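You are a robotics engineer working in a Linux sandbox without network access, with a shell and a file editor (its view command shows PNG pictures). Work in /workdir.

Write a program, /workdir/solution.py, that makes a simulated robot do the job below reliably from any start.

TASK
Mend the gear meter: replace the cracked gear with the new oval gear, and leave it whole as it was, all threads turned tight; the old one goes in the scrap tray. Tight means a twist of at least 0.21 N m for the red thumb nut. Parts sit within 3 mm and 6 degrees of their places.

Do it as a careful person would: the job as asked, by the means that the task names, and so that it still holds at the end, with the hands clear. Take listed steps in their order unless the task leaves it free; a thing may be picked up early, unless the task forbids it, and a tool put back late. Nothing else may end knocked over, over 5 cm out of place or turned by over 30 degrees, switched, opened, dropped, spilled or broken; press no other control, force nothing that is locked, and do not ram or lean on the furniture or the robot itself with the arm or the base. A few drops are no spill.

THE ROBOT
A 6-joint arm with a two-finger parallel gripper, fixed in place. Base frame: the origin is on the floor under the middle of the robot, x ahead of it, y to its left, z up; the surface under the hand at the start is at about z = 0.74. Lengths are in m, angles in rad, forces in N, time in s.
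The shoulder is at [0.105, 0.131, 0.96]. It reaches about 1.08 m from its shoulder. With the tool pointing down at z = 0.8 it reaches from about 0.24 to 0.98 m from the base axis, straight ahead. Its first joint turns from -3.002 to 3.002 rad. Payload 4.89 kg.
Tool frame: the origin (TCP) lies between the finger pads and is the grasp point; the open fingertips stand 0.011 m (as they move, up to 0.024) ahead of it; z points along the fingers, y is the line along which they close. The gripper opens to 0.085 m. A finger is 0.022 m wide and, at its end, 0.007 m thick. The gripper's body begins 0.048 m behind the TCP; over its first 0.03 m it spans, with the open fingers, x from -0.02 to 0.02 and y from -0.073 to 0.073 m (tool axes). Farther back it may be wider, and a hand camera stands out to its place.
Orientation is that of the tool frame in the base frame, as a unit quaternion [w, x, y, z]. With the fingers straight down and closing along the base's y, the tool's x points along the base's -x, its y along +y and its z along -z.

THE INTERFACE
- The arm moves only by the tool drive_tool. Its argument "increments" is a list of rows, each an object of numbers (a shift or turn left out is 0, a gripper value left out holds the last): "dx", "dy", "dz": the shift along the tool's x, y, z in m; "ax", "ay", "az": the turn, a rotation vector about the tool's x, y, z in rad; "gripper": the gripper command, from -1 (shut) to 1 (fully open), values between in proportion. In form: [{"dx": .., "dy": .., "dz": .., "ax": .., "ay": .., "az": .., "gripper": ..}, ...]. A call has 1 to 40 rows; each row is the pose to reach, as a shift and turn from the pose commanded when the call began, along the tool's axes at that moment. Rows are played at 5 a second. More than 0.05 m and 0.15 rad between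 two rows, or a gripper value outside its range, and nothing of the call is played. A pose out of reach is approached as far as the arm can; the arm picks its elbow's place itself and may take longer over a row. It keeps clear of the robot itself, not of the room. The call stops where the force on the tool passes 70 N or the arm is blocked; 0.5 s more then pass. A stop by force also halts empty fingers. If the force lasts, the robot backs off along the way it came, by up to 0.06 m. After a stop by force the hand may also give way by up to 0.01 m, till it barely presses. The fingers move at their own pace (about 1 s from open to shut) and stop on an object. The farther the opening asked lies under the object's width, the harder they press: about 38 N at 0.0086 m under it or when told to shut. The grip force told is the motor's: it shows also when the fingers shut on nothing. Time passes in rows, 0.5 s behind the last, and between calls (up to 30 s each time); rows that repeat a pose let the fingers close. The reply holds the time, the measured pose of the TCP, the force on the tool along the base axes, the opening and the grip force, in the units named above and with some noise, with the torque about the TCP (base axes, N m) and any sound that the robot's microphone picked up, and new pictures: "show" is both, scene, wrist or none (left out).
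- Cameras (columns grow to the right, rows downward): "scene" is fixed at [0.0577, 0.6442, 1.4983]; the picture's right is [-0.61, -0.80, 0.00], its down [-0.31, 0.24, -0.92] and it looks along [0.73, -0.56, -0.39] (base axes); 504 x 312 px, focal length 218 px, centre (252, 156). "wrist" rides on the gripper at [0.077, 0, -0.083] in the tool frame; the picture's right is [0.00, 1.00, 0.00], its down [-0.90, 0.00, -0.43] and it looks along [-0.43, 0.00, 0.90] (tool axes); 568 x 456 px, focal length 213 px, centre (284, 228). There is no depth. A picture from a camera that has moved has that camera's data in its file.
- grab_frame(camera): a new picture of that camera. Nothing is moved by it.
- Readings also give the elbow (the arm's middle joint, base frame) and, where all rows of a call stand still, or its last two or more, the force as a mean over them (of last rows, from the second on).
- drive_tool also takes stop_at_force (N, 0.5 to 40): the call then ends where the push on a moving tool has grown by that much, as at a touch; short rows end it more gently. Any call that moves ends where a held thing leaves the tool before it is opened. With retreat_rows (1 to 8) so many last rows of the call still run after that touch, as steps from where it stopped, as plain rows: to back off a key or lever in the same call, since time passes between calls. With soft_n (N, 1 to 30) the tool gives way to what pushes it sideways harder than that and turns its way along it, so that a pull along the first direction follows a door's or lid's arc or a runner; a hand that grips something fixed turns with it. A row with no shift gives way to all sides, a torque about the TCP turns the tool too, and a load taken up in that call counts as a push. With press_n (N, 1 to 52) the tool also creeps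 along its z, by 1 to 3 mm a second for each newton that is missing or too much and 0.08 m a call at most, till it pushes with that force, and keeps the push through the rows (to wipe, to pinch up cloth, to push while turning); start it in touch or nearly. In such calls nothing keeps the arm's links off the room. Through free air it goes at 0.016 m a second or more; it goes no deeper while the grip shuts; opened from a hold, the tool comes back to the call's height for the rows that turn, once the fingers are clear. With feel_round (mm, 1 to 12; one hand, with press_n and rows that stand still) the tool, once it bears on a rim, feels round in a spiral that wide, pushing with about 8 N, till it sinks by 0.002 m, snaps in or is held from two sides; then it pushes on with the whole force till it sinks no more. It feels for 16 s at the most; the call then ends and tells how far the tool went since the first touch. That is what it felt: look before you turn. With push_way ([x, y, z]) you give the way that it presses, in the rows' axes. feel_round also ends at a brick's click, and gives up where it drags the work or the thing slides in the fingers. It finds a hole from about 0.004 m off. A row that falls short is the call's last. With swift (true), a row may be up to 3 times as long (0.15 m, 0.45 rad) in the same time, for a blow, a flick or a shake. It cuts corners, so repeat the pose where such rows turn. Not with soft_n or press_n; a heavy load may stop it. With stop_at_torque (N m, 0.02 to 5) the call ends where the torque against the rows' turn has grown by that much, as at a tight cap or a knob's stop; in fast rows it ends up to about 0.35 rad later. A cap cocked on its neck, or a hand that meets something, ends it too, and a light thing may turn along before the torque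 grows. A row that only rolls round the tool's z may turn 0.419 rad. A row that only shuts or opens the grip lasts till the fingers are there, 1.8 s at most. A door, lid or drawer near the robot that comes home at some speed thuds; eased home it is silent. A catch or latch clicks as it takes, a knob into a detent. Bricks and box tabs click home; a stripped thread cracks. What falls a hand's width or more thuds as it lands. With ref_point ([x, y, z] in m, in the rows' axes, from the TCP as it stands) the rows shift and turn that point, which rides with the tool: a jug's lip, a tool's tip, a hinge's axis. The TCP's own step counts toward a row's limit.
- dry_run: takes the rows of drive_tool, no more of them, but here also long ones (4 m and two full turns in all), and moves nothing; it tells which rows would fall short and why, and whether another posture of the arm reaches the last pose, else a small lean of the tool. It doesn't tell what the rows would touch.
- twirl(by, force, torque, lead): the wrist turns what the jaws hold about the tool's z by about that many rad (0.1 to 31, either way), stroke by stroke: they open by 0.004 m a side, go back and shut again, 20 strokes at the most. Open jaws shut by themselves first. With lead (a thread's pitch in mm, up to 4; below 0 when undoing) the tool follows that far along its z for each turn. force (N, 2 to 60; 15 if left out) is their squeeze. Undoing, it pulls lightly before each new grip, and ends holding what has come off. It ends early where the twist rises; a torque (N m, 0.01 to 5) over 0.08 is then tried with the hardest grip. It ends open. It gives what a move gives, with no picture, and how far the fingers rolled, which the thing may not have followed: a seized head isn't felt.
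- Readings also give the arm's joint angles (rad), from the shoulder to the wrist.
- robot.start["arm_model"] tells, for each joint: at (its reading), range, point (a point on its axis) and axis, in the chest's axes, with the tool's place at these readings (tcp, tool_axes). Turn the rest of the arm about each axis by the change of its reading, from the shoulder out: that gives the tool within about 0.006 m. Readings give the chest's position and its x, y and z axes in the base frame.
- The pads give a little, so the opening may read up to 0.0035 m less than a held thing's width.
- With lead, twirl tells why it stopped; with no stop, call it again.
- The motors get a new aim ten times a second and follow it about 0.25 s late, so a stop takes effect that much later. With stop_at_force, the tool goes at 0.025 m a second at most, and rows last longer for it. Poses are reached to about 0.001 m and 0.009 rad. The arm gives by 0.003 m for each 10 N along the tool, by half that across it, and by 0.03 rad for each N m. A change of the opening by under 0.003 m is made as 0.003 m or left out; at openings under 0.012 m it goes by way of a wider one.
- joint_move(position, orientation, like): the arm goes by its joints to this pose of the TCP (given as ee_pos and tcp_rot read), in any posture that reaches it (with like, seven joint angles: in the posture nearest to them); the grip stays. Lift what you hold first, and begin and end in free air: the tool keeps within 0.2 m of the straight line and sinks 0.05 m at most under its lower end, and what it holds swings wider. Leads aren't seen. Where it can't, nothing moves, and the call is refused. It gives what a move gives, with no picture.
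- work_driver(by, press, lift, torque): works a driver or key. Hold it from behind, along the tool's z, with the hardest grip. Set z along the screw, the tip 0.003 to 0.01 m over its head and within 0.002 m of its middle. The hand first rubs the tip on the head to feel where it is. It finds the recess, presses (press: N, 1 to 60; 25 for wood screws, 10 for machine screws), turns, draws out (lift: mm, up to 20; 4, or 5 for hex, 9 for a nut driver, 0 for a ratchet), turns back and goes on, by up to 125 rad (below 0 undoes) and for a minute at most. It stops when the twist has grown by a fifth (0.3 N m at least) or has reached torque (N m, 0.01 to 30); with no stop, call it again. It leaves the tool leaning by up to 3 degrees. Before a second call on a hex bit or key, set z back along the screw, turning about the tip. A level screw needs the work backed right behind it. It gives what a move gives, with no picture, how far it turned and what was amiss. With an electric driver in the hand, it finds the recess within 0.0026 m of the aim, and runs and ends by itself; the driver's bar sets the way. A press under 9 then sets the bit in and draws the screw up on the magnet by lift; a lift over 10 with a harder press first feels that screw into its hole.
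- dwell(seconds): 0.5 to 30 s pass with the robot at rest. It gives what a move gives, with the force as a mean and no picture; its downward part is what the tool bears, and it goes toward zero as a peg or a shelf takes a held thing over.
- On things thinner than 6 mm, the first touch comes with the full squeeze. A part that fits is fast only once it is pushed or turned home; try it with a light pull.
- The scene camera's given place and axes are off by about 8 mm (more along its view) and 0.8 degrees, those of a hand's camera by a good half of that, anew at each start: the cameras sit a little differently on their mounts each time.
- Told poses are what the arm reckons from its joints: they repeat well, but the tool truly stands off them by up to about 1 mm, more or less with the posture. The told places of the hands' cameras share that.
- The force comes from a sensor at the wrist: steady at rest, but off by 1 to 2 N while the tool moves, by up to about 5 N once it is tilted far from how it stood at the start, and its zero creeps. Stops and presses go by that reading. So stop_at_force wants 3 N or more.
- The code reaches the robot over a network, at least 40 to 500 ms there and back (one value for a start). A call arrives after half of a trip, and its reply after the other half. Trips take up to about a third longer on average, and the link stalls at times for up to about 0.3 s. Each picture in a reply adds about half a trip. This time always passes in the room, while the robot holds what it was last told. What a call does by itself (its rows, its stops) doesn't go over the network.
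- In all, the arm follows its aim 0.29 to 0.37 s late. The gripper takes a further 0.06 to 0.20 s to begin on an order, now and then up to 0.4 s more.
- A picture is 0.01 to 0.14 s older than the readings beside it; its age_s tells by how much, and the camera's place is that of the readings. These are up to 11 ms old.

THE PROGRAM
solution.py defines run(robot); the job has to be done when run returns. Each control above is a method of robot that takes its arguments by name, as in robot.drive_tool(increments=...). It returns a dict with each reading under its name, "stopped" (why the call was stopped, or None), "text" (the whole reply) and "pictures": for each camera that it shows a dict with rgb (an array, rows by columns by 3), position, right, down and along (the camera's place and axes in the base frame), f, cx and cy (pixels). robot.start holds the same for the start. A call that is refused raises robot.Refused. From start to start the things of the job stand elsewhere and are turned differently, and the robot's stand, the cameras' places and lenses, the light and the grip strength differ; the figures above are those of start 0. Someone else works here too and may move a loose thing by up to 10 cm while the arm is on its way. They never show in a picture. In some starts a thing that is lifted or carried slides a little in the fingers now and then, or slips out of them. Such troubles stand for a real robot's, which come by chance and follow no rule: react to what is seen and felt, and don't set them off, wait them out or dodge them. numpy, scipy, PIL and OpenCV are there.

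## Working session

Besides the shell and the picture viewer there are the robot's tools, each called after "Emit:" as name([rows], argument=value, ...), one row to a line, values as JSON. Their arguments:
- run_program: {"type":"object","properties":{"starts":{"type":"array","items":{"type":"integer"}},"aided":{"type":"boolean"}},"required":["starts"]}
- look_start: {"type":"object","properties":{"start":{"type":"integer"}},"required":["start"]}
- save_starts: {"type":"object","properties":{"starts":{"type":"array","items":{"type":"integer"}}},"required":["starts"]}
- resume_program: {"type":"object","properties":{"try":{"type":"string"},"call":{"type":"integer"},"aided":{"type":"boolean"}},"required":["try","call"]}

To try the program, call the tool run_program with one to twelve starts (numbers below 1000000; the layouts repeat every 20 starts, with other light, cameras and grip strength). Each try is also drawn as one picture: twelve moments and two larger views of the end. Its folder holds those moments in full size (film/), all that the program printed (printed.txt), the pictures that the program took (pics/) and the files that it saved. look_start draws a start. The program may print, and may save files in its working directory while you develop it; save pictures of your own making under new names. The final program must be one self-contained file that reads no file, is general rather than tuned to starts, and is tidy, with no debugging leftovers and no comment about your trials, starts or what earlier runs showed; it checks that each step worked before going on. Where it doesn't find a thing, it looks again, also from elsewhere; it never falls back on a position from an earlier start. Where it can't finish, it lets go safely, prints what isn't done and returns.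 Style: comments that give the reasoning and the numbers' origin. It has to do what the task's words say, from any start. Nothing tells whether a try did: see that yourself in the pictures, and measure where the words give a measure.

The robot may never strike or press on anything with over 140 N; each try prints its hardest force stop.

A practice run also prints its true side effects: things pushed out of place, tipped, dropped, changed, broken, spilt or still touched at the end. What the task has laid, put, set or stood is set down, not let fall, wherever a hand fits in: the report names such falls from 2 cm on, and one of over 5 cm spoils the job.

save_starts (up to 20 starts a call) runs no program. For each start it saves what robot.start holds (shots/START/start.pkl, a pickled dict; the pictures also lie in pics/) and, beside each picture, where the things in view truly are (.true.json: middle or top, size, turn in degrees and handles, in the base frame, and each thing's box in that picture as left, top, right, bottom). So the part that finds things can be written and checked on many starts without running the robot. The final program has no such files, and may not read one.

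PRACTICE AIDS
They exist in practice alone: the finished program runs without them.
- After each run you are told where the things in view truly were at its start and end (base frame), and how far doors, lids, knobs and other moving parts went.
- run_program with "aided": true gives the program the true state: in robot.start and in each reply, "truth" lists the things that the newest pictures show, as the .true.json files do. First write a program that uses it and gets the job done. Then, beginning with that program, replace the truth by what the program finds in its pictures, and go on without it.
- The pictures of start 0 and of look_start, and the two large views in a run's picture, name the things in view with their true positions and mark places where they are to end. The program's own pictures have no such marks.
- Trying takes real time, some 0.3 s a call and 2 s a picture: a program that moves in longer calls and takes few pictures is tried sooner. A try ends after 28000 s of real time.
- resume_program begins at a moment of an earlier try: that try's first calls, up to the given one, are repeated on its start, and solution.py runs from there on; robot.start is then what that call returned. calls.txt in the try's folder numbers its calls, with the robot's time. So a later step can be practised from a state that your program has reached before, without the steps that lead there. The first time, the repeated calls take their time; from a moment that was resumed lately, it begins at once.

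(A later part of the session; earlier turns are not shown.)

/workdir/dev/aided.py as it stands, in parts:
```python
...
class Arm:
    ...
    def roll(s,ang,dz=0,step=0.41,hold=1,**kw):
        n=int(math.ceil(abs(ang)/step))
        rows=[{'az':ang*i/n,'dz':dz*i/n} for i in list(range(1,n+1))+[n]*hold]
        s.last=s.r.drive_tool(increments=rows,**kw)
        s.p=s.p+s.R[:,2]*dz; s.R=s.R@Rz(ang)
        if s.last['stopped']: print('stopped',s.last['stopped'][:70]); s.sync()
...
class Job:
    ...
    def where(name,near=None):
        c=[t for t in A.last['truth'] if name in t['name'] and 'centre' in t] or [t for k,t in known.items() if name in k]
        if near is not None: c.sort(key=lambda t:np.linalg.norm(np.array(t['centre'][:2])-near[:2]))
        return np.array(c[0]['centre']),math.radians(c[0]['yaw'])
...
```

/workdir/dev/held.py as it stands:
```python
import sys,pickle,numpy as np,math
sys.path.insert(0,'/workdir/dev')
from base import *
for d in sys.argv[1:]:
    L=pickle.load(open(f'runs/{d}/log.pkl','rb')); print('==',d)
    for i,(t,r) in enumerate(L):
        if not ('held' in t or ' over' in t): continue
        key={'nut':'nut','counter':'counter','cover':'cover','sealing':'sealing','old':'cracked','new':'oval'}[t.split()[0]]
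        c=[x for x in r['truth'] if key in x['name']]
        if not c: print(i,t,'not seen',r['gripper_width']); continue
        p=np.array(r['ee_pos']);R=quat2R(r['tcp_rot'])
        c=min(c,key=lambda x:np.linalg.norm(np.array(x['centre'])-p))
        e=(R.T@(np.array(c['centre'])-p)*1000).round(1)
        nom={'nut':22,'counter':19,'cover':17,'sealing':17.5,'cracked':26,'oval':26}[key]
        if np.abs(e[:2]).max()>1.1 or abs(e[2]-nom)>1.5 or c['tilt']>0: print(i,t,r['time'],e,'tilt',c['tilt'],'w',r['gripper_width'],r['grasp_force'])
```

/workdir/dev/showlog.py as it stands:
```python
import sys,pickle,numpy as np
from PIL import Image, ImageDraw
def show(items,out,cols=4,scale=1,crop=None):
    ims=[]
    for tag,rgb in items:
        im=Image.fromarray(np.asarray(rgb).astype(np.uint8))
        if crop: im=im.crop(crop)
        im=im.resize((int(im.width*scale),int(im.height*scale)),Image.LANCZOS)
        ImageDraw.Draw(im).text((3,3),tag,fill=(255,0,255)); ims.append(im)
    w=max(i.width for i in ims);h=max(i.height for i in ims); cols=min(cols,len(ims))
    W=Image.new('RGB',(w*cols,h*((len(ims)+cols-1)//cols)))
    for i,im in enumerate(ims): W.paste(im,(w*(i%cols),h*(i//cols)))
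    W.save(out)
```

View /tmp/a.png

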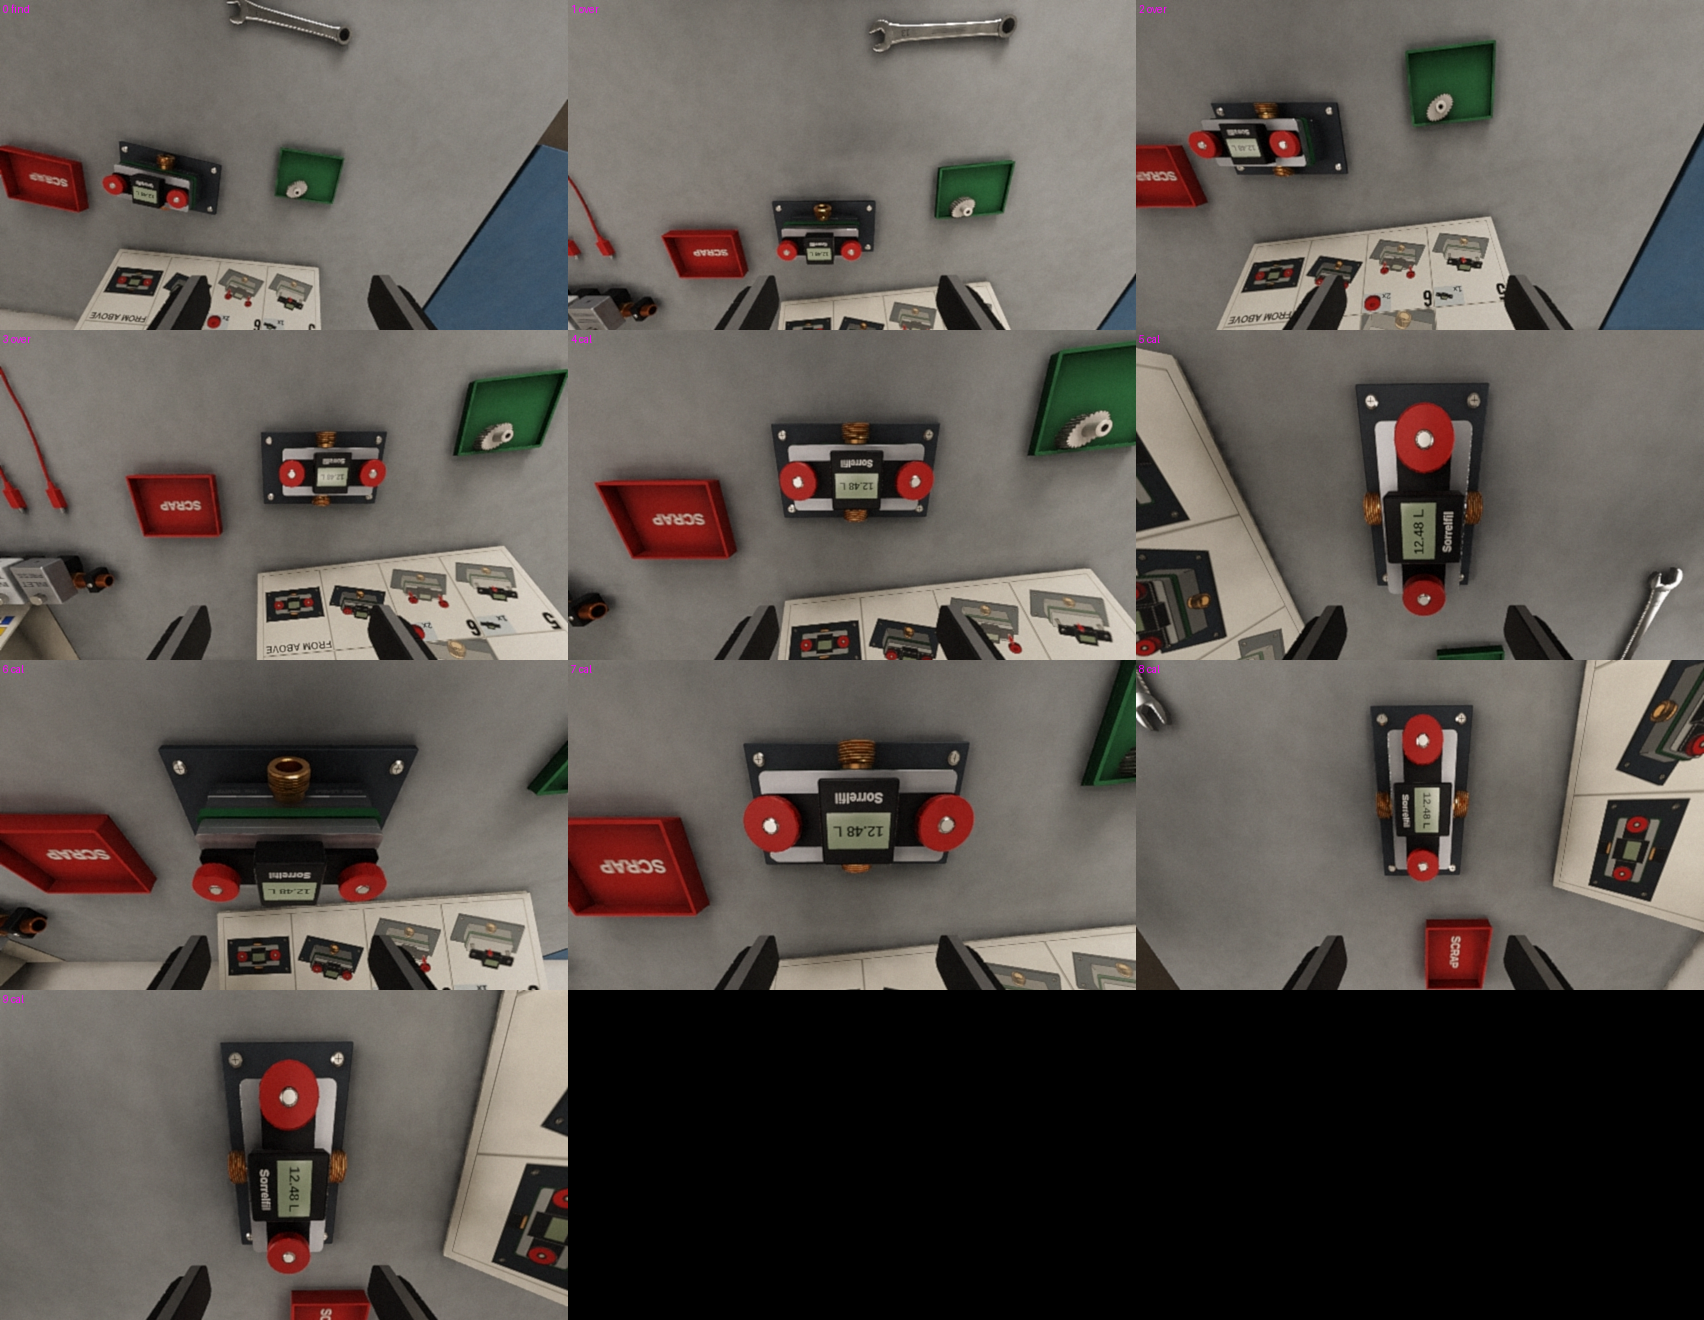

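```bash
cd /workdir && python3 -c "
import sys,pickle; sys.path.insert(0,'dev')
from showlog import show
it=[]
for i in range(20):
    s=pickle.load(open(f'shots/{i}/start.pkl','rb')); it.append((str(i),s['pictures']['wrist']['rgb']))
show(it,'/tmp/a.png',cols=5,scale=0.6)
"; for s in 21 22 23 24 26 28 29 30 34 36; do echo == $s; grep -n -B1 -A1 "left the tool" runs/012_start$s/out.txt | cut -c1-150; done; head -5 runs/012_start23/calls.txt | cut -c1-300; python3 dev/held.py 012_start{21,22,23,24,26,28,29,30,34,36} | cut -c1-100
```

```text
== 21
== 22
== 23
28-sealing grip 361.6 [0.7697, -0.0598, 0.803] F [-0.1, -0.7, 0.6] Tz 0.03 w 0.056  
29:stopped stopped in row 9: the held thing left the tool; the commanded pose is 
30-     sealing plate [0.77, -0.06, 0.786] -90.0 0 [0.782, 0.79]
--
50-grip 469.1 [0.8221, -0.2918, 0.7671] F [-2.2, 1.1, 27.8] Tz 0.05 w 0.0728  
51:stopped stopped in row 3: the held thing left the tool; the commanded pose is 
52-     sealing plate [0.817, -0.291, 0.765] -90.0 2 [0.759, 0.77]
--
68-grip 562.5 [0.6449, -0.2912, 0.7689] F [0.0, -0.2, 0.8] Tz 0.03 w 0.0268  
69:stopped stopped in row 6: the held thing left the tool; the commanded pose is 
70-     red thumb nut [0.702, -0.164, 0.748] 15.0 0 [0.74, 0.755]
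--
76-grip 592.7 [0.6448, -0.3505, 0.769] F [0.2, -0.1, 0.6] Tz 0.04 w 0.0272  
77:stopped stopped in row 7: the held thing left the tool; the commanded pose is 
78-     red thumb nut [0.702, -0.164, 0.748] 15.0 0 [0.74, 0.755]
== 24
19-     counter head [0.62, -0.109, 0.841] -90.0 0 [0.831, 0.851]
20:stopped stopped in row 6: the held thing left the tool; the commanded pose is 
21-     counter head [0.53, -0.015, 0.75] -90.0 0 [0.74, 0.76]
== 26
61-grip 499.3 [0.596, 0.0699, 0.7677] F [0.3, 0.6, 0.5] Tz 0.0 w 0.0441  
62:stopped stopped in row 4: the held thing left the tool; the commanded pose is 
63-     counter head [0.602, 0.069, 0.75] -90.0 0 [0.74, 0.76]
== 28
== 29
== 30
== 34
== 36
29-     sealing plate [0.059, 0.569, 0.835] 0.0 0 [0.831, 0.839]
30:stopped stopped in row 5: the held thing left the tool; the commanded pose is 
31-     sealing plate [0.06, 0.474, 0.744] -7.0 0 [0.74, 0.748]
1 1.8 s drive_tool
2 3.0 s drive_tool
3 6.3 s drive_tool
4 7.5 s drive_tool
5 10.1 s drive_tool
== 012_start21
18 cover held 329.6 [ 1.3  0.  16.8] tilt 0 w 0.0521 34.3
47 nut over 535.7 [ 0.4 -0.6 21.3] tilt 1 w 0.0279 34.5
51 nut over 562.4 [ 0.   0.2 21.1] tilt 1 w 0.0276 34.4
== 012_start22
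31 new over 403.2 [ 0.3 -0.  26.8] tilt 1 w 0.0127 38.4
39 cover over 460.0 [-0.4  0.3 16.1] tilt 1 w 0.0521 37.6
51 nut over 537.6 [-0.2  0.5 21.3] tilt 1 w 0.0276 37.8
== 012_start23
21 sealing held 365.3 [ 0.7  0.2 61.1] tilt 0 w 0.0 25.0
22 sealing held 370.6 [130.1 124.7 -18.1] tilt 0 w 0.0 24.7
24 old held 394.0 [ 0.3 -0.4 32.9] tilt 0 w 0.0128 34.2
25 old held 397.8 [ 0.6  0.6 33. ] tilt 3 w 0.0128 33.9
31 new over 441.9 [ 0.  -0.5 25.8] tilt 1 w 0.0128 34.9
35 sealing over 475.8 [-231.1   47.1   85.3] tilt 2 w 0.0 26.7
47 nut over 570.8 [-148.5  -69.5  109.1] tilt 0 w 0.0 22.1
51 nut over 600.7 [-59.  -67.9 110.1] tilt 0 w 0.0 27.8
== 012_start24
16 counter held 312.8 [-35.1  35.1  24.1] tilt 0 w 0.0 30.3
30 new held 416.5 [ 0.5 -0.2 26.5] tilt 1 w 0.0128 42.2
31 new over 425.4 [ 0.9 -0.1 26.1] tilt 1 w 0.0128 42.5
35 sealing over 457.4 [ 0.3  0.1 14.6] tilt 7 w 0.0564 41.9
47 nut over 547.0 [ 0.6 -0.1 16.7] tilt 0 w 0.0269 42.2
51 nut over 576.4 [-0.8 -0.2 20.9] tilt 1 w 0.0272 42.3
== 012_start26
10 nut held 153.4 [ 0.3  1.4 22. ] tilt 0 w 0.0273 40.2
15 counter held 304.0 [ 0.7  0.8 16.9] tilt 0 w 0.0441 39.0
16 counter held 308.8 [ 0.5  0.7 16.9] tilt 0 w 0.0441 39.0
31 new over 419.1 [-0.6  0.6 27.1] tilt 1 w 0.0129 39.3
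39 cover over 479.0 [ 0.1  1.4 19.3] tilt 0 w 0.0519 39.1
43 counter over 506.2 [ 127.6 -119.2  107.6] tilt 0 w 0.0 20.7
47 nut over 534.7 [ 0.2  1.  18. ] tilt 0 w 0.0269 39.6
51 nut over 559.2 [ 0.1  1.  21.1] tilt 1 w 0.0281 40.0
== 012_start28
11 nut held 153.1 [ 0.   0.1 18. ] tilt 0 w 0.0267 39.3
16 counter held 300.6 [ 1.3  0.  18.1] tilt 0 w 0.0441 39.3
25 old held 366.6 [-1.7  0.1 26.8] tilt 0 w 0.0129 39.5
31 new over 405.0 [-0.5 -0.1 25.9] tilt 1 w 0.0129 39.9
47 nut over 516.2 [-0.4  0.4 21.8] tilt 1 w 0.0267 40.2
== 012_start29
25 old held 400.7 [ 1.3 -0.2 26.3] tilt 0 w 0.0127 37.0
35 sealing over 478.0 [-1.2  0.2 17.6] tilt 0 w 0.0559 36.0
== 012_start30
47 nut over 532.6 [ 0.  -0.1 21.2] tilt 1 w 0.0272 40.7
51 nut over 558.1 [ 0.5  0.  21.9] tilt 1 w 0.0279 40.2
== 012_start34
15 counter held 299.5 [ 0.3 -0.2 17.3] tilt 0 w 0.044 35.4
47 nut over 527.1 [ 0.   0.3 20.5] tilt 1 w 0.0276 35.8
== 012_start36
15 counter held 296.7 [-0.2  0.2 16.8] tilt 0 w 0.044 38.9
16 counter held 301.3 [-0.1 -0.1 17.1] tilt 0 w 0.044 39.1
22 sealing held 345.7 [-0.1 28.  27.7] tilt 0 w 0.0 30.3
35 sealing over 435.1 [  0.9 -76.  105.9] tilt 0 w 0.0121 0.1
43 counter over 492.7 [12.4  0.2 19. ] tilt 11 w 0.044 37.5
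47 nut over 518.0 [ 0.3 -0.1 21.7] tilt 1 w 0.0273 40.1
```

View /tmp/a.png

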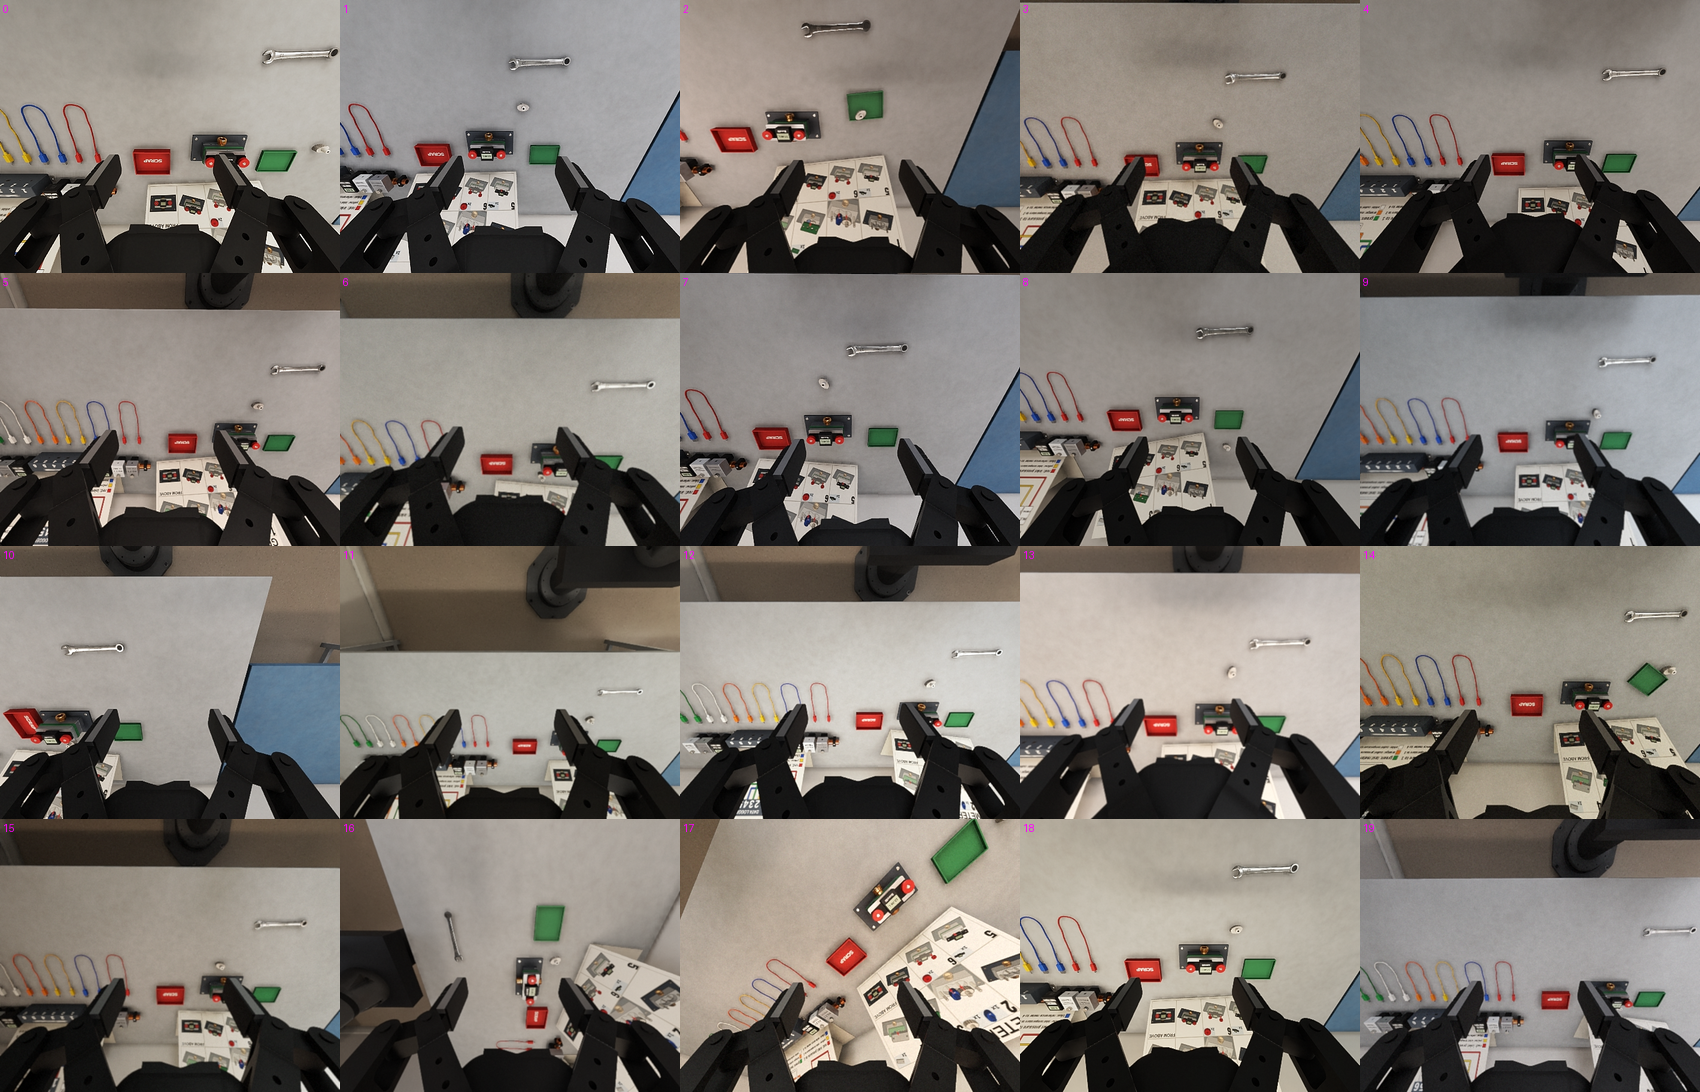

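```bash
cd /workdir && python3 -c "
import sys,pickle; sys.path.insert(0,'dev')
from showlog import show
L=pickle.load(open('runs/012_start22/log.pkl','rb'))
show([(f'{i} {L[i][0]}',L[i][1]['pictures']['wrist']['rgb']) for i in (6,7,14,17,20,23,27,32)],'/tmp/a.png',cols=3,scale=2,crop=(144,40,424,300))
"
```

```text
(no output)
```

View /tmp/a.png

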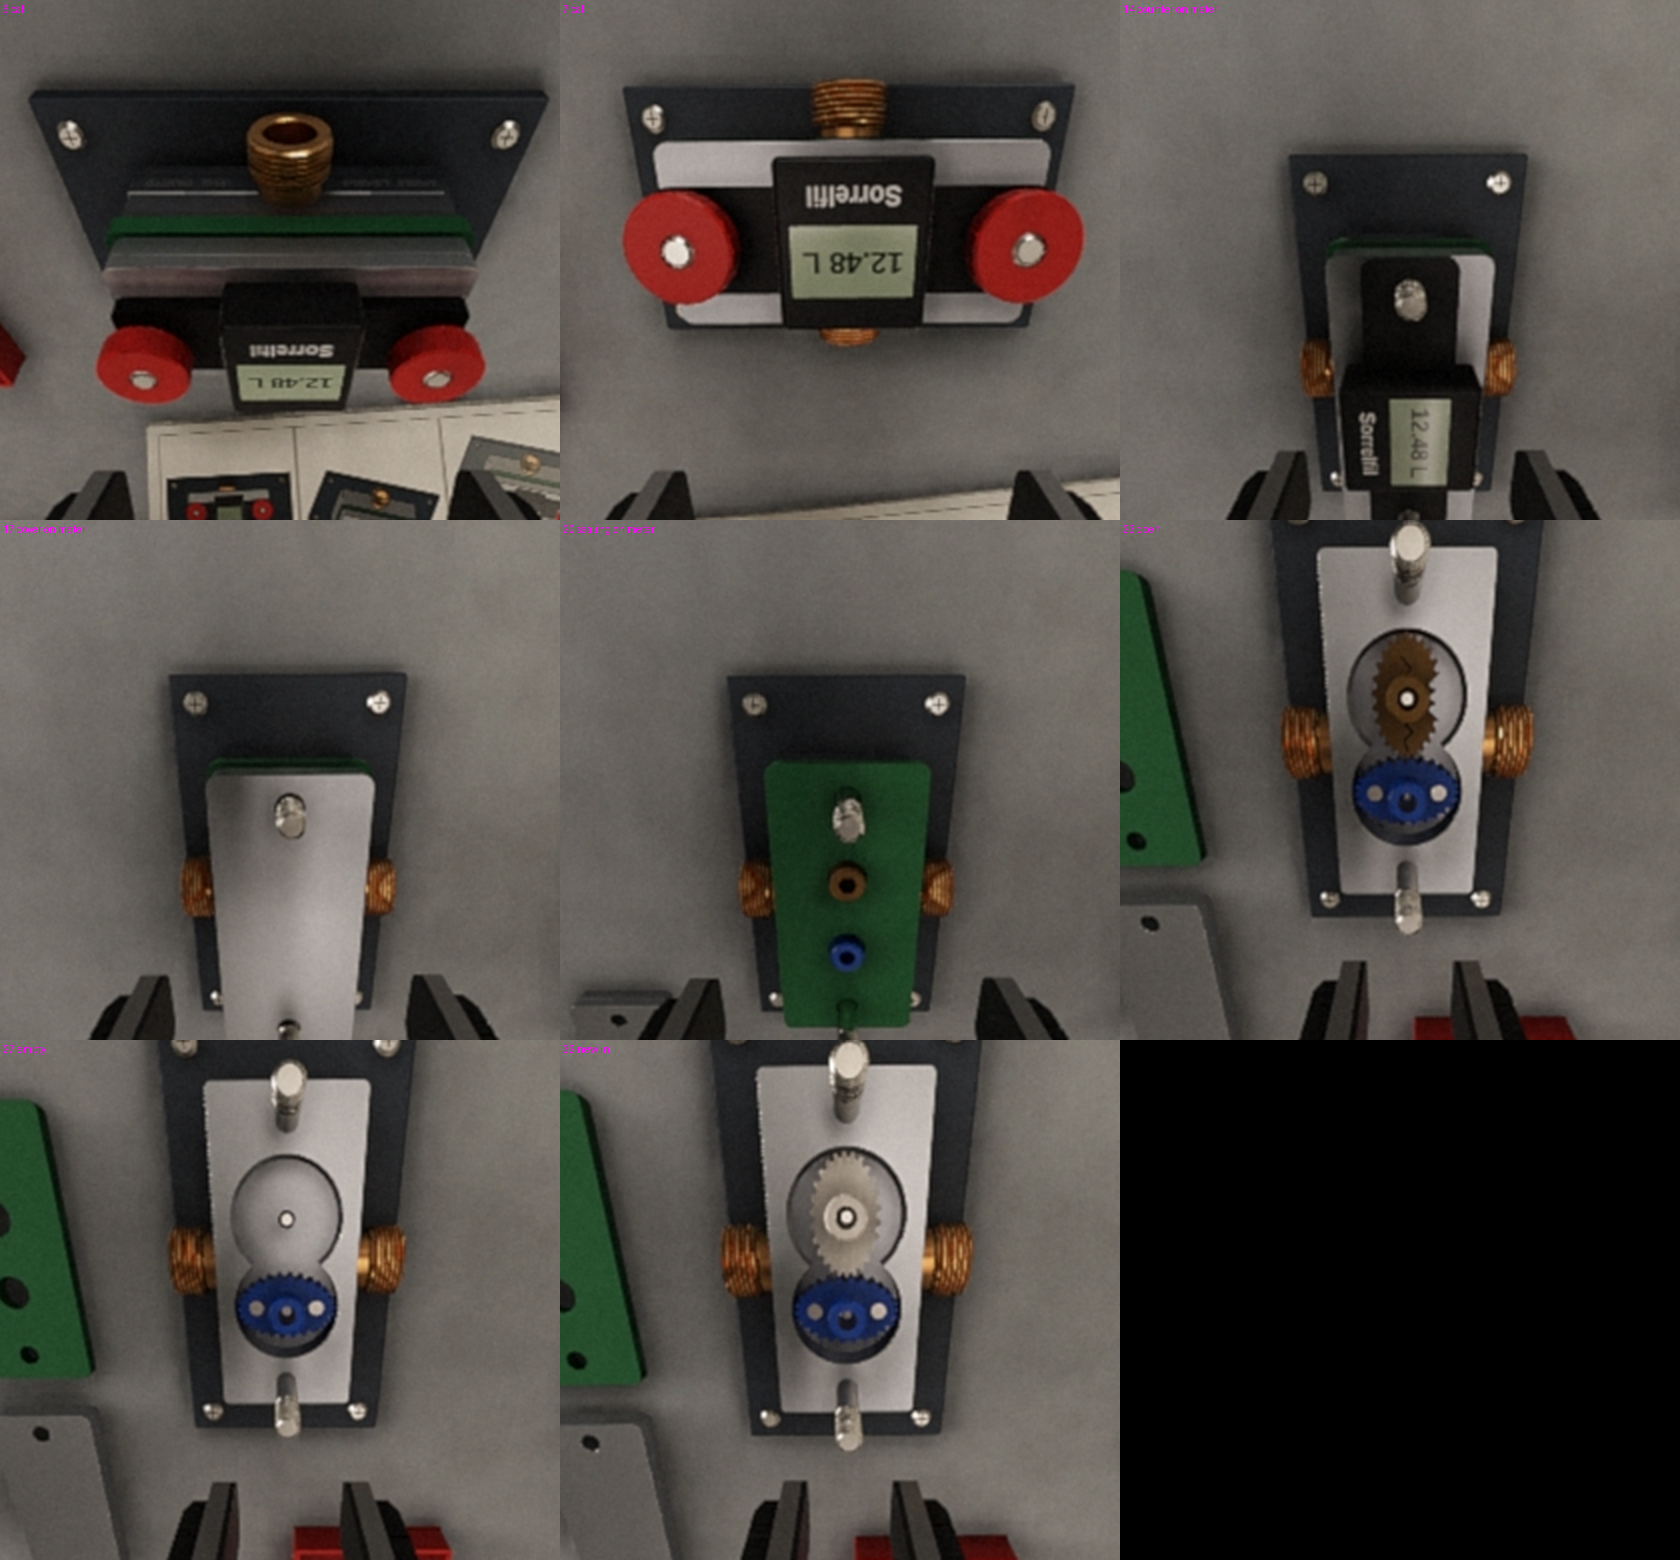

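```bash
mkdir -p /workdir/dev/parts && cd /workdir && cat > dev/parts/a_geometry.py <<'EOF'
import math

import cv2
import numpy as np
from scipy.spatial.transform import Rotation

MM = 0.001


# ---------------------------------------------------------------- poses (4 x 4 matrices)

def pose(x=0.0, y=0.0, z=0.0, yaw=0.0, pitch=0.0, roll=0.0):
    result = np.eye(4)
    result[:3, :3] = Rotation.from_euler("ZYX", [yaw, pitch, roll]).as_matrix()
    result[:3, 3] = x, y, z
    return result


def twist(six):
    """The pose for a shift (first three) and a rotation vector (last three)."""
    result = np.eye(4)
    result[:3, :3] = cv2.Rodrigues(np.array(six[3:], float))[0]
    result[:3, 3] = six[:3]
    return result


def untwist(frame):
    return np.r_[frame[:3, 3], Rotation.from_matrix(frame[:3, :3]).as_rotvec()]


def inverse(frame):
    return np.linalg.inv(frame)


def apply(frame, points):
    return np.asarray(points) @ frame[:3, :3].T + frame[:3, 3]


def yaw_of(frame):
    return math.atan2(frame[1, 0], frame[0, 0])


def wrap(angle, period=2 * math.pi):
    return (angle + period / 2) % period - period / 2


# ---------------------------------------------------------------- shapes (made in mm)

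def oval(length, width, x=0.0, y=0.0, corners=24):
    angle = np.arange(corners) * 2 * math.pi / corners
    return np.c_[x + length / 2 * np.cos(angle), y + width / 2 * np.sin(angle)]


def disc(diameter, x=0.0, y=0.0):
    return oval(diameter, diameter, x, y, 24 if diameter > 20 else 12)


def rectangle(length, width, x=0.0, y=0.0, radius=0.0):
    points = []
    for quarter, (sx, sy) in enumerate(((1, 1), (-1, 1), (-1, -1), (1, -1))):
        for step in (range(4) if radius else (0,)):
            angle = (quarter + step / 3) * math.pi / 2
            points.append((x + sx * (length / 2 - radius) + radius * math.cos(angle),
                           y + sy * (width / 2 - radius) + radius * math.sin(angle)))
    return np.array(points)


class Prism:
    """A convex outline (anticlockwise), drawn out between two heights."""

    def __init__(self, outline, low, high):
        self.outline, self.low, self.high = outline * MM, low * MM, high * MM
        side = np.roll(self.outline, -1, 0) - self.outline
        side /= np.linalg.norm(side, axis=1, keepdims=True)
        self.normals = np.r_[np.c_[side[:, 1], -side[:, 0], 0 * side[:, 0]], [[0, 0, 1], [0, 0, -1]]]
        self.offsets = np.r_[(self.normals[:-2, :2] * self.outline).sum(1), self.high, -self.low]
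        self.corners = np.array([(*p, z) for z in (self.low, self.high) for p in self.outline])

    def depth(self, points):
        """How far each point lies inside; below zero, about its distance outside."""
        return (self.offsets - points @ self.normals.T).min(-1)

    def hides(self, eye, points):
        """Whether the sight line to each point cuts the prism (by over 0.3 mm: not a graze)."""
        room = self.offsets - 0.3 * MM - self.normals @ eye
        rate = (points - eye) @ self.normals.T
        cut = room / np.where(np.abs(rate) < 1e-9, 1e-9, rate)
        enter = np.where(rate <= -1e-9, cut, 0).max(1)
        return enter < np.where(rate > -1e-9, cut, 1).min(1)


class Shape:
    """Solids, and flat marks (outline, height, +1 or -1 for the way they face) such as holes.
    Screens are solids that only hide. All edges are sampled every 2 mm or closer."""

    def __init__(self, solids, marks=(), screens=()):
        self.solids = [Prism(*solid) for solid in solids]
        self.screens = self.solids + [Prism(*solid) for solid in screens]
        self.corners = np.concatenate([solid.corners for solid in self.solids])
        up, edges = np.array([0.0, 0.0, 1.0]), []
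        for solid in self.solids:
            count = len(solid.outline)
            low, high = solid.corners[:count], solid.corners[count:]
            for i in range(count):
                side, before = solid.normals[i], solid.normals[(i - 1) % count]
                edges += [(high[i], high[(i + 1) % count], up, side, True),
                          (low[i], low[(i + 1) % count], -up, side, True),
                          (low[i], high[i], side, before, side @ before < 0.5)]
        for outline, height, facing in marks:
            ring = np.c_[outline, np.full(len(outline), height)] * MM
            edges += [(a, b, facing * up, facing * up, True) for a, b in zip(ring, np.roll(ring, -1, 0))]
        samples = []
        for a, b, *faces in edges:
            length = np.linalg.norm(b - a)
            count = math.ceil(length / (2 * MM))
            samples += [(a + (b - a) * (i + 0.5) / count, (b - a) / length, *faces) for i in range(count)]
        self.points, self.tangents, self.face_a, self.face_b, self.sharp = map(np.array, zip(*samples))

    def edges_seen_from(self, eye):
        """Creases with a face toward the eye and the outlines of round sides, unless hidden."""
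        sight = eye - self.points
        front_a, front_b = (sight * self.face_a).sum(1) > 0, (sight * self.face_b).sum(1) > 0
        seen = np.flatnonzero(np.where(self.sharp, front_a | front_b, front_a ^ front_b))
        for solid in self.screens:
            seen = seen[~solid.hides(eye, self.points[seen])]
        return self.points[seen], self.tangents[seen]
EOF
cat > dev/vis0.py <<'EOF'
import sys,pickle
exec(open('/workdir/dev/parts/a_geometry.py').read())
def tip(w): return 0.0106+math.sqrt(0.057**2-(w/2-0.005)**2)-math.sqrt(0.057**2-0.0375**2)
def tool_of(r):
    q=r['tcp_rot']; T=np.eye(4); T[:3,:3]=Rotation.from_quat([q[1],q[2],q[3],q[0]]).as_matrix(); T[:3,3]=r['ee_pos']; return T
class View:
    def __init__(s,r):
        p=r['pictures']['wrist']; s.r=r
        s.told=np.eye(4); s.told[:3,:3]=Rotation.from_matrix(np.c_[p['right'],p['down'],p['along']]).as_matrix(); s.told[:3,3]=p['position']
        s.f=p['f']; s.c=np.array([p['cx'],p['cy']])-0.5
        rgb=np.asarray(p['rgb'],np.float32); s.raw=p['rgb']
        s.rgb=cv2.GaussianBlur(rgb/np.median(rgb[:250].reshape(-1,3),0).astype(np.float32),(0,0),0.6)
        s.tool=tool_of(r); w=r['gripper_width']/MM; t=tip(r['gripper_width'])/MM
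        s.fingers=[Prism(rectangle(l,th,0,sg*(w/2-1+th/2)),-90,t+1-b) for sg in(1,-1) for l,th,b in((24,12,0),(40,50,30))]+[Prism(rectangle(60,100),-120,-46)]
        s.camera=s.told
    def pixels(s,pts): return pts[:,:2]/np.maximum(pts[:,2:],1e-3)*s.f+s.c
    def edges(s,shape,T):
        pts,tan=shape.edges_seen_from(inverse(T)[:3,3])
        px=s.pixels(apply(T,pts)); ok=((px>4)&(px<2*s.c-4)).all(1)
        hand=inverse(s.tool)@s.told
        inhand=apply(hand@T,pts)
        for f in s.fingers: ok&=~f.hides(hand[:3,3],inhand)
        pts,tan,px=pts[ok],tan[ok],px[ok]
        d=s.pixels(apply(T,pts+tan*1e-4))-px; d/=np.linalg.norm(d,axis=1,keepdims=True)+1e-12
        return pts,px,np.c_[d[:,1],-d[:,0]]
    def nearest(s,px,n,reach):
        st=np.arange(-math.ceil(2*reach)-1.5,math.ceil(2*reach)+1.6,0.5)
        at=(px[:,None]+n[:,None]*st[:,None]).astype(np.float32)
        prof=cv2.remap(s.rgb,at[...,0],at[...,1],cv2.INTER_LINEAR,borderMode=cv2.BORDER_REPLICATE)
        g=np.linalg.norm(prof[:,2:]-prof[:,:-2],axis=2); st=st[2:-2]
        a,b,c=g[:,:-2],g[:,1:-1],g[:,2:]
        val=np.where((b>=a)&(b>c),b**2/(b**2+0.08**2),0)*np.exp(-0.5*(st/reach)**2)
        k=val.argmax(1); i=np.arange(len(k)); a,b,c=a[i,k],b[i,k],c[i,k]
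        return st[k]+0.25*np.clip((a-c)/np.minimum(a-2*b+c,-1e-6),-1,1),val[i,k]
def fit(shape,views,place,spread,reaches=(5,3,2,1.5,1,1)):
    spread=np.array(spread,float); q=np.zeros(len(spread))
    for reach in reaches:
        J,E,W=[],[],[]
        for v in views:
            T=place(v,q*spread); pts,px,n=v.edges(shape,T)
            if not len(pts): continue
            e,w=v.nearest(px,n,reach)
            J.append(np.array([((v.pixels(apply(place(v,(q+0.01*d)*spread),pts))-px)*n).sum(1)/0.01 for d in np.eye(len(q))]).T); E.append(e); W.append(w)
        if not J: return q*spread,0
        J,E,W=map(np.concatenate,(J,E,W)); d=np.zeros(len(q))
        for _ in range(5):
            w=W/(1+((E-J@d)/(0.5*reach))**2)
            d=np.linalg.solve(J.T@(J*w[:,None])+np.eye(len(q)),J.T@(w*E)-q)
        q+=d
    return q*spread,W.mean()
def draw(v,shape,T,scale=3,pad=15):
    pts,px,n=v.edges(shape,T)
    lo=np.maximum(px.min(0).astype(int)-pad,0); hi=px.max(0).astype(int)+pad
    im=cv2.resize(np.ascontiguousarray(v.raw[lo[1]:hi[1],lo[0]:hi[0]]).astype(np.uint8),None,fx=scale,fy=scale,interpolation=cv2.INTER_CUBIC)
    for p in px: cv2.circle(im,tuple(np.round((p-lo+0.5)*scale-0.5).astype(int).tolist()),1,(0,255,255),-1)
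    return im
def load(d): return pickle.load(open(f'/workdir/runs/{d}/log.pkl','rb'))
def truth(r,name): return [t for t in r['truth'] if name in t['name'] and 'centre' in t]
EOF
cat > /tmp/t1.py <<'EOF'
exec(open('/workdir/dev/vis0.py').read())
sys.path.insert(0,'/workdir/dev'); from showlog import show
import time
S=Shape([(disc(28,45),75,85),(disc(28,-45),75,85),(rectangle(110,52,radius=5),50,64),(rectangle(38,44),64,84)],[(disc(8,45),85,1),(disc(8,-45),85,1)],[(rectangle(110,30),64,70),(rectangle(114,56),0,50)])
out={}
for st in (21,22,23,24,26,28,29,30,34,36):
    L=load(f'012_start{st}'); V=[View(r) for t,r in L[4:10]]
    c=truth(L[4][1],'counter')[0]; M=pose(*c['centre'][:2],0.74,math.radians(c['yaw']))
    place=lambda v,q: inverse(v.told@twist(q[:6]))@M@pose(*q[6:])
    t=time.time()
    q,sc=fit(S,V,place,[.005]*3+[.01]*3+[.003,.003,.0003,.01],(12,8,6,5,3,2,1.5,1,1,1))
    print(st,(q*1000).round(1),round(sc,2),round(time.time()-t,2)); out[st]=(q,M)
    if st==22: show([('',draw(v,S,place(v,q))) for v in V],'/tmp/a.png',3)
pickle.dump(out,open('/tmp/cal.pkl','wb'))
EOF
python3 /tmp/t1.py
```

```text
21 [-2.1 -2.6  1.6  4.7  4.8 -1.1 -1.2  0.3  0.4 -0.7] 0.72 0.14
22 [-1.8 -3.7  4.8 -3.2 -7.8  4.6  0.  -0.2  1.  -2.5] 0.69 0.14
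23 [-0.  -1.   8.5 -2.4  1.5 -5.9 -0.1  0.   1.   3.2] 0.66 0.14
24 [-4.2 -4.1  3.4 -0.7 -3.7 -2.7 -0.3 -0.2 -0.  -3.6] 0.62 0.14
26 [-3.7  1.9 -6.2 -0.9 -2.5 10.5 -0.9 -0.5  0.2 -1.1] 0.72 0.14
28 [-2.8 -1.5 -3.8  4.3 -6.5 -1.5 -1.  -0.5  0.3  4.8] 0.76 0.14
29 [ 1.8 -1.1 -3.5 -4.3 -3.1  6.6  0.4 -0.3  0.4 -8.5] 0.76 0.14
30 [ 0.1 -3.1  6.   9.5  0.5  3.6 -0.   0.5  0.4 -5.1] 0.77 0.14
34 [-0.8  1.8 -4.1 -3.3  5.   6.5  0.4 -0.4  0.4 -3.3] 0.74 0.14
36 [-0.1 -1.1  0.5 -1.  -5.4  3.5 -0.  -0.6  0.6 -1.3] 0.68 0.14
```

View /tmp/a.png

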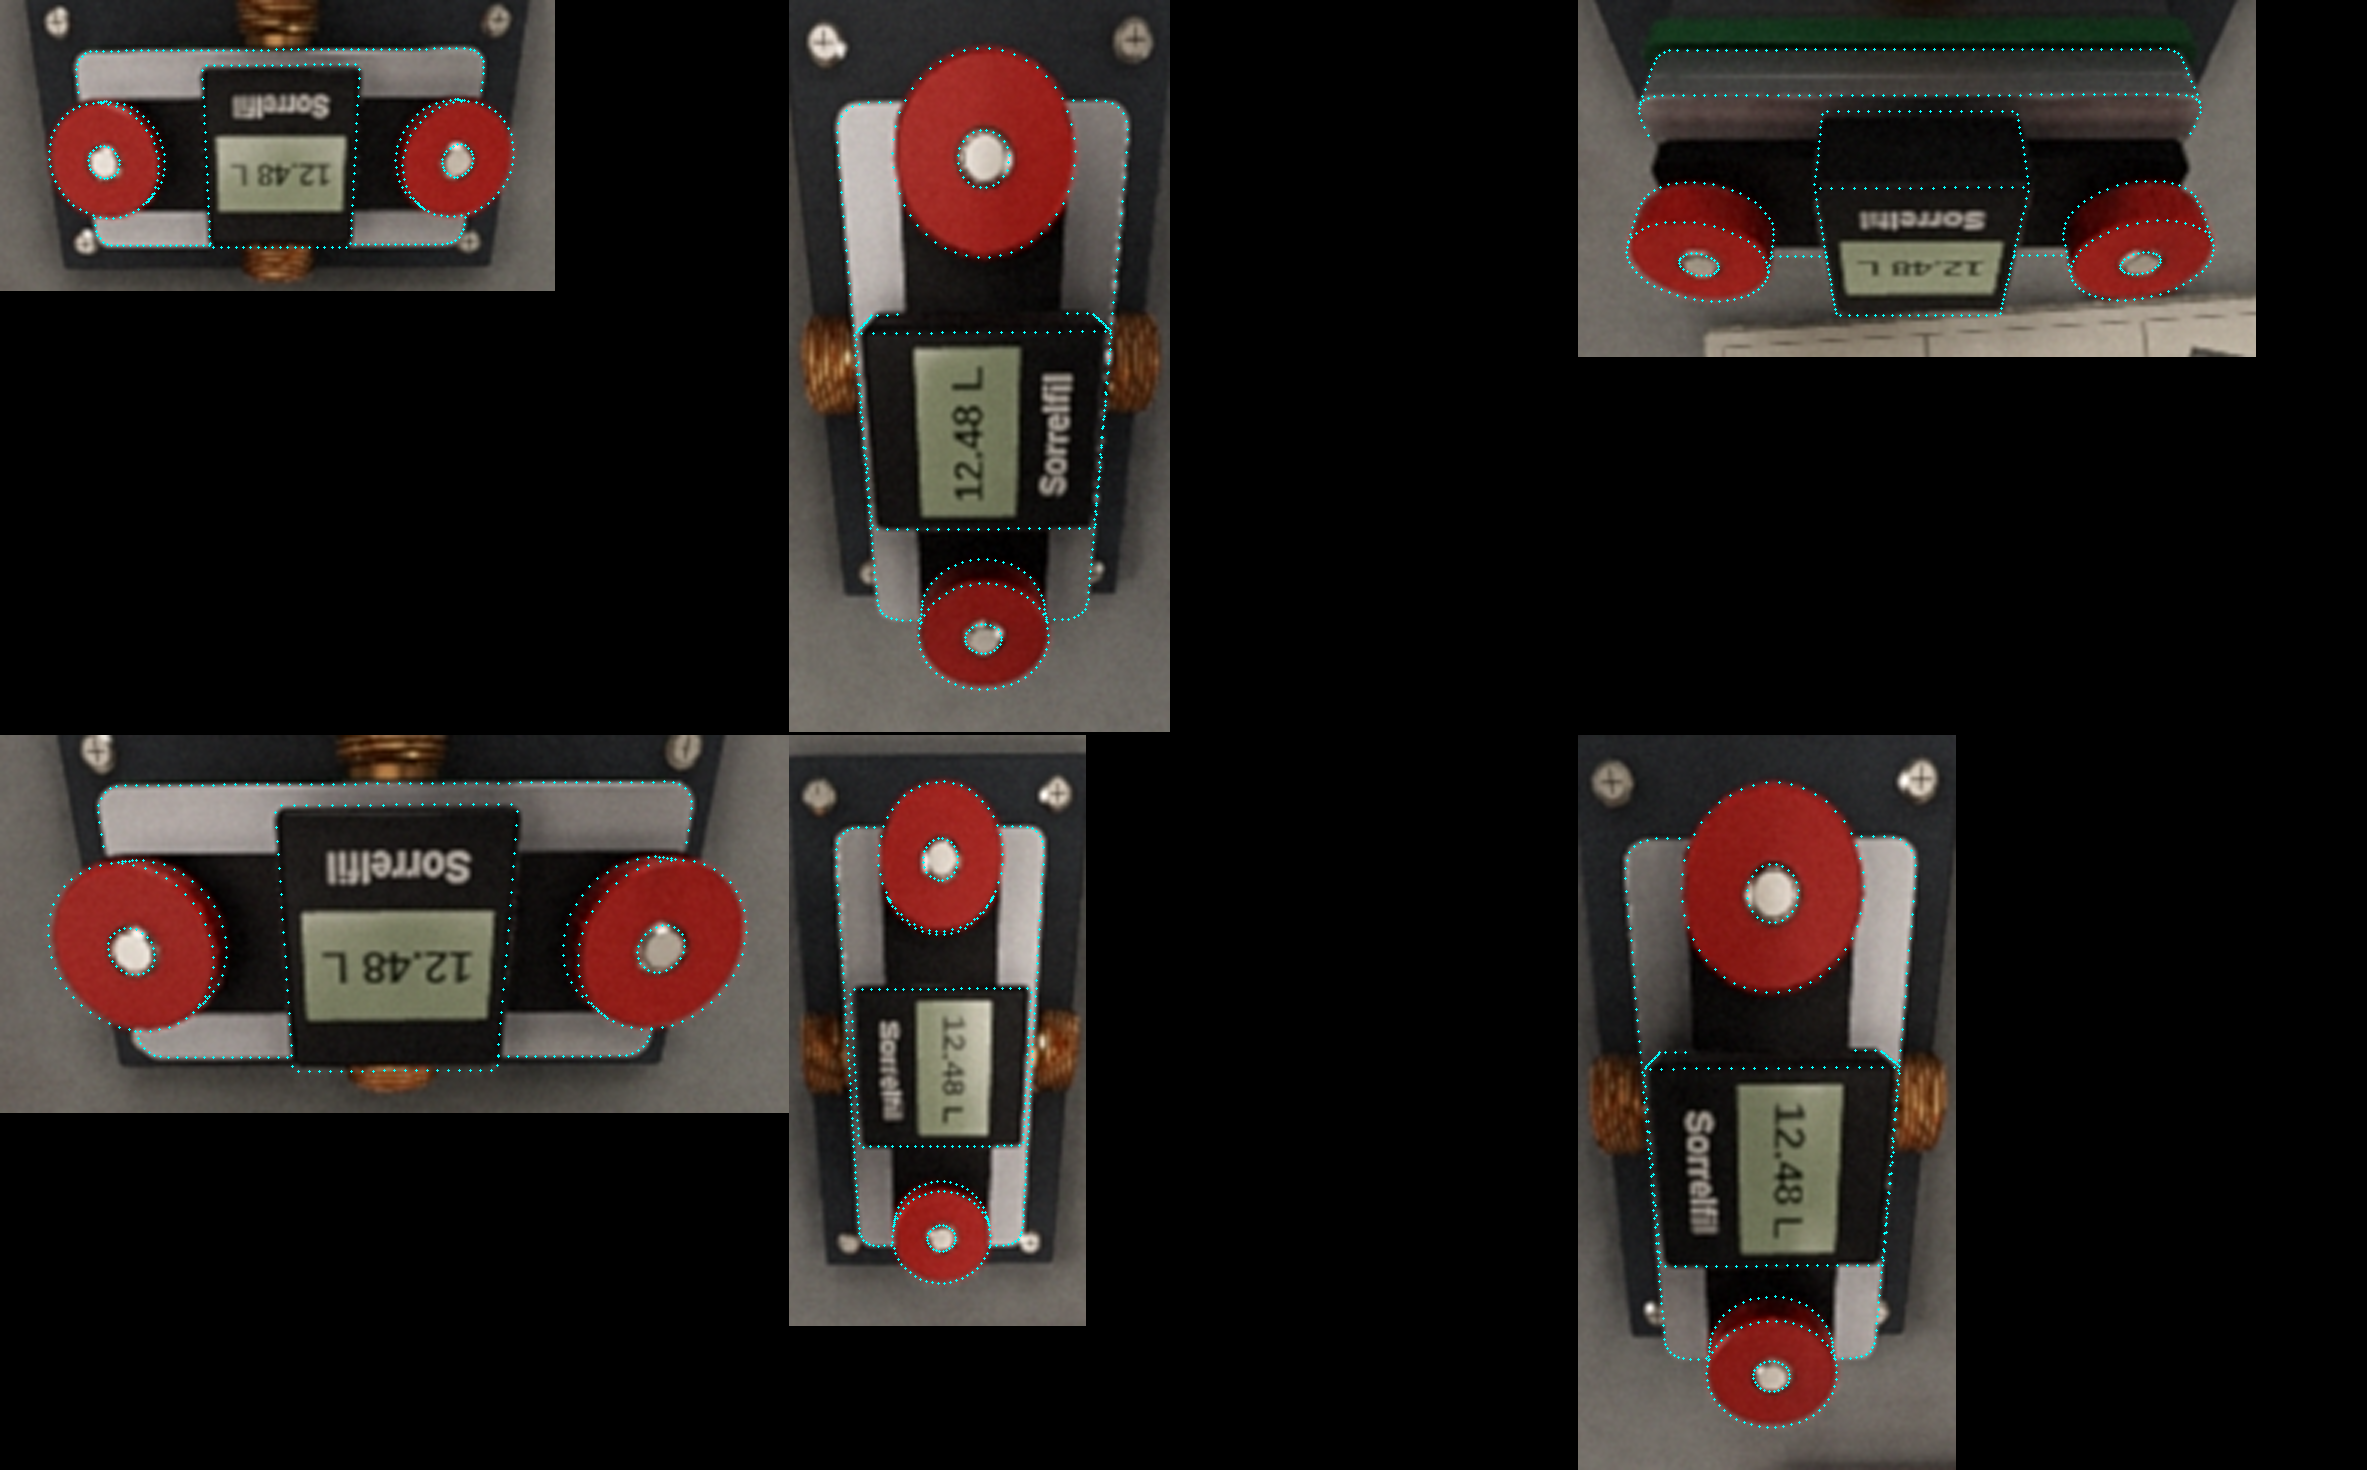

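```bash
cd /workdir && cat > /tmp/t2.py <<'EOF'
exec(open('/workdir/dev/vis0.py').read())
sys.path.insert(0,'/workdir/dev'); from showlog import show
cal=pickle.load(open('/tmp/cal.pkl','rb'))
def ortho(v,T,z,hx,hy,s=4):
    X,Y=np.meshgrid(np.arange(-hx*s,hx*s+1)/s,np.arange(hy*s,-hy*s-1,-1)/s)
    px=v.pixels(apply(T,np.c_[X.ravel(),Y.ravel(),np.full(X.size,z)]*MM)).reshape(*X.shape,2).astype(np.float32)
    im=cv2.remap(np.asarray(v.raw,np.uint8),px[...,0],px[...,1],cv2.INTER_CUBIC); im=(255*(im/255.)**0.7).astype(np.uint8)
    for x in range(-(hx//10)*10,hx+1,10):
        for y in range(-(hy//10)*10,hy+1,10): cv2.circle(im,((x+hx)*s,(hy-y)*s),2 if x*y==0 else 1,(0,255,255),-1)
    return im
st=30; L=load(f'012_start{st}'); q,M=cal[st]; M=M@pose(*q[6:])
def T(i,M): v=View(L[i][1]); return v,inverse(v.told@twist(q[:6]))@M
def tp(i,name):
    c=min(truth(L[i][1],name),key=lambda t:np.linalg.norm(np.array(t['centre'])-L[i][1]['ee_pos'])); return pose(*c['centre'][:2],c['foot_top_z'][0],math.radians(c['yaw']))
it=[('base z8',ortho(*T(4,M),8,90,60)),('lcd',ortho(*T(7,M),84,60,30,6)),('wing',ortho(*T(14,M),70,60,30,6)),('housing',ortho(*T(27,M),42,60,40,6)),('seal',ortho(*T(34,tp(34,'sealing')),8,60,32,6)),('cover',ortho(*T(38,tp(38,'cover')),14,60,30,6)),('counter',ortho(*T(42,tp(42,'counter')),6,60,30,6)),('gear15',ortho(*T(28,tp(28,'oval')),15.5,30,20,12))]
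show(it,'/tmp/a.png',2)
EOF
python3 /tmp/t2.py
```

```text
(no output)
```

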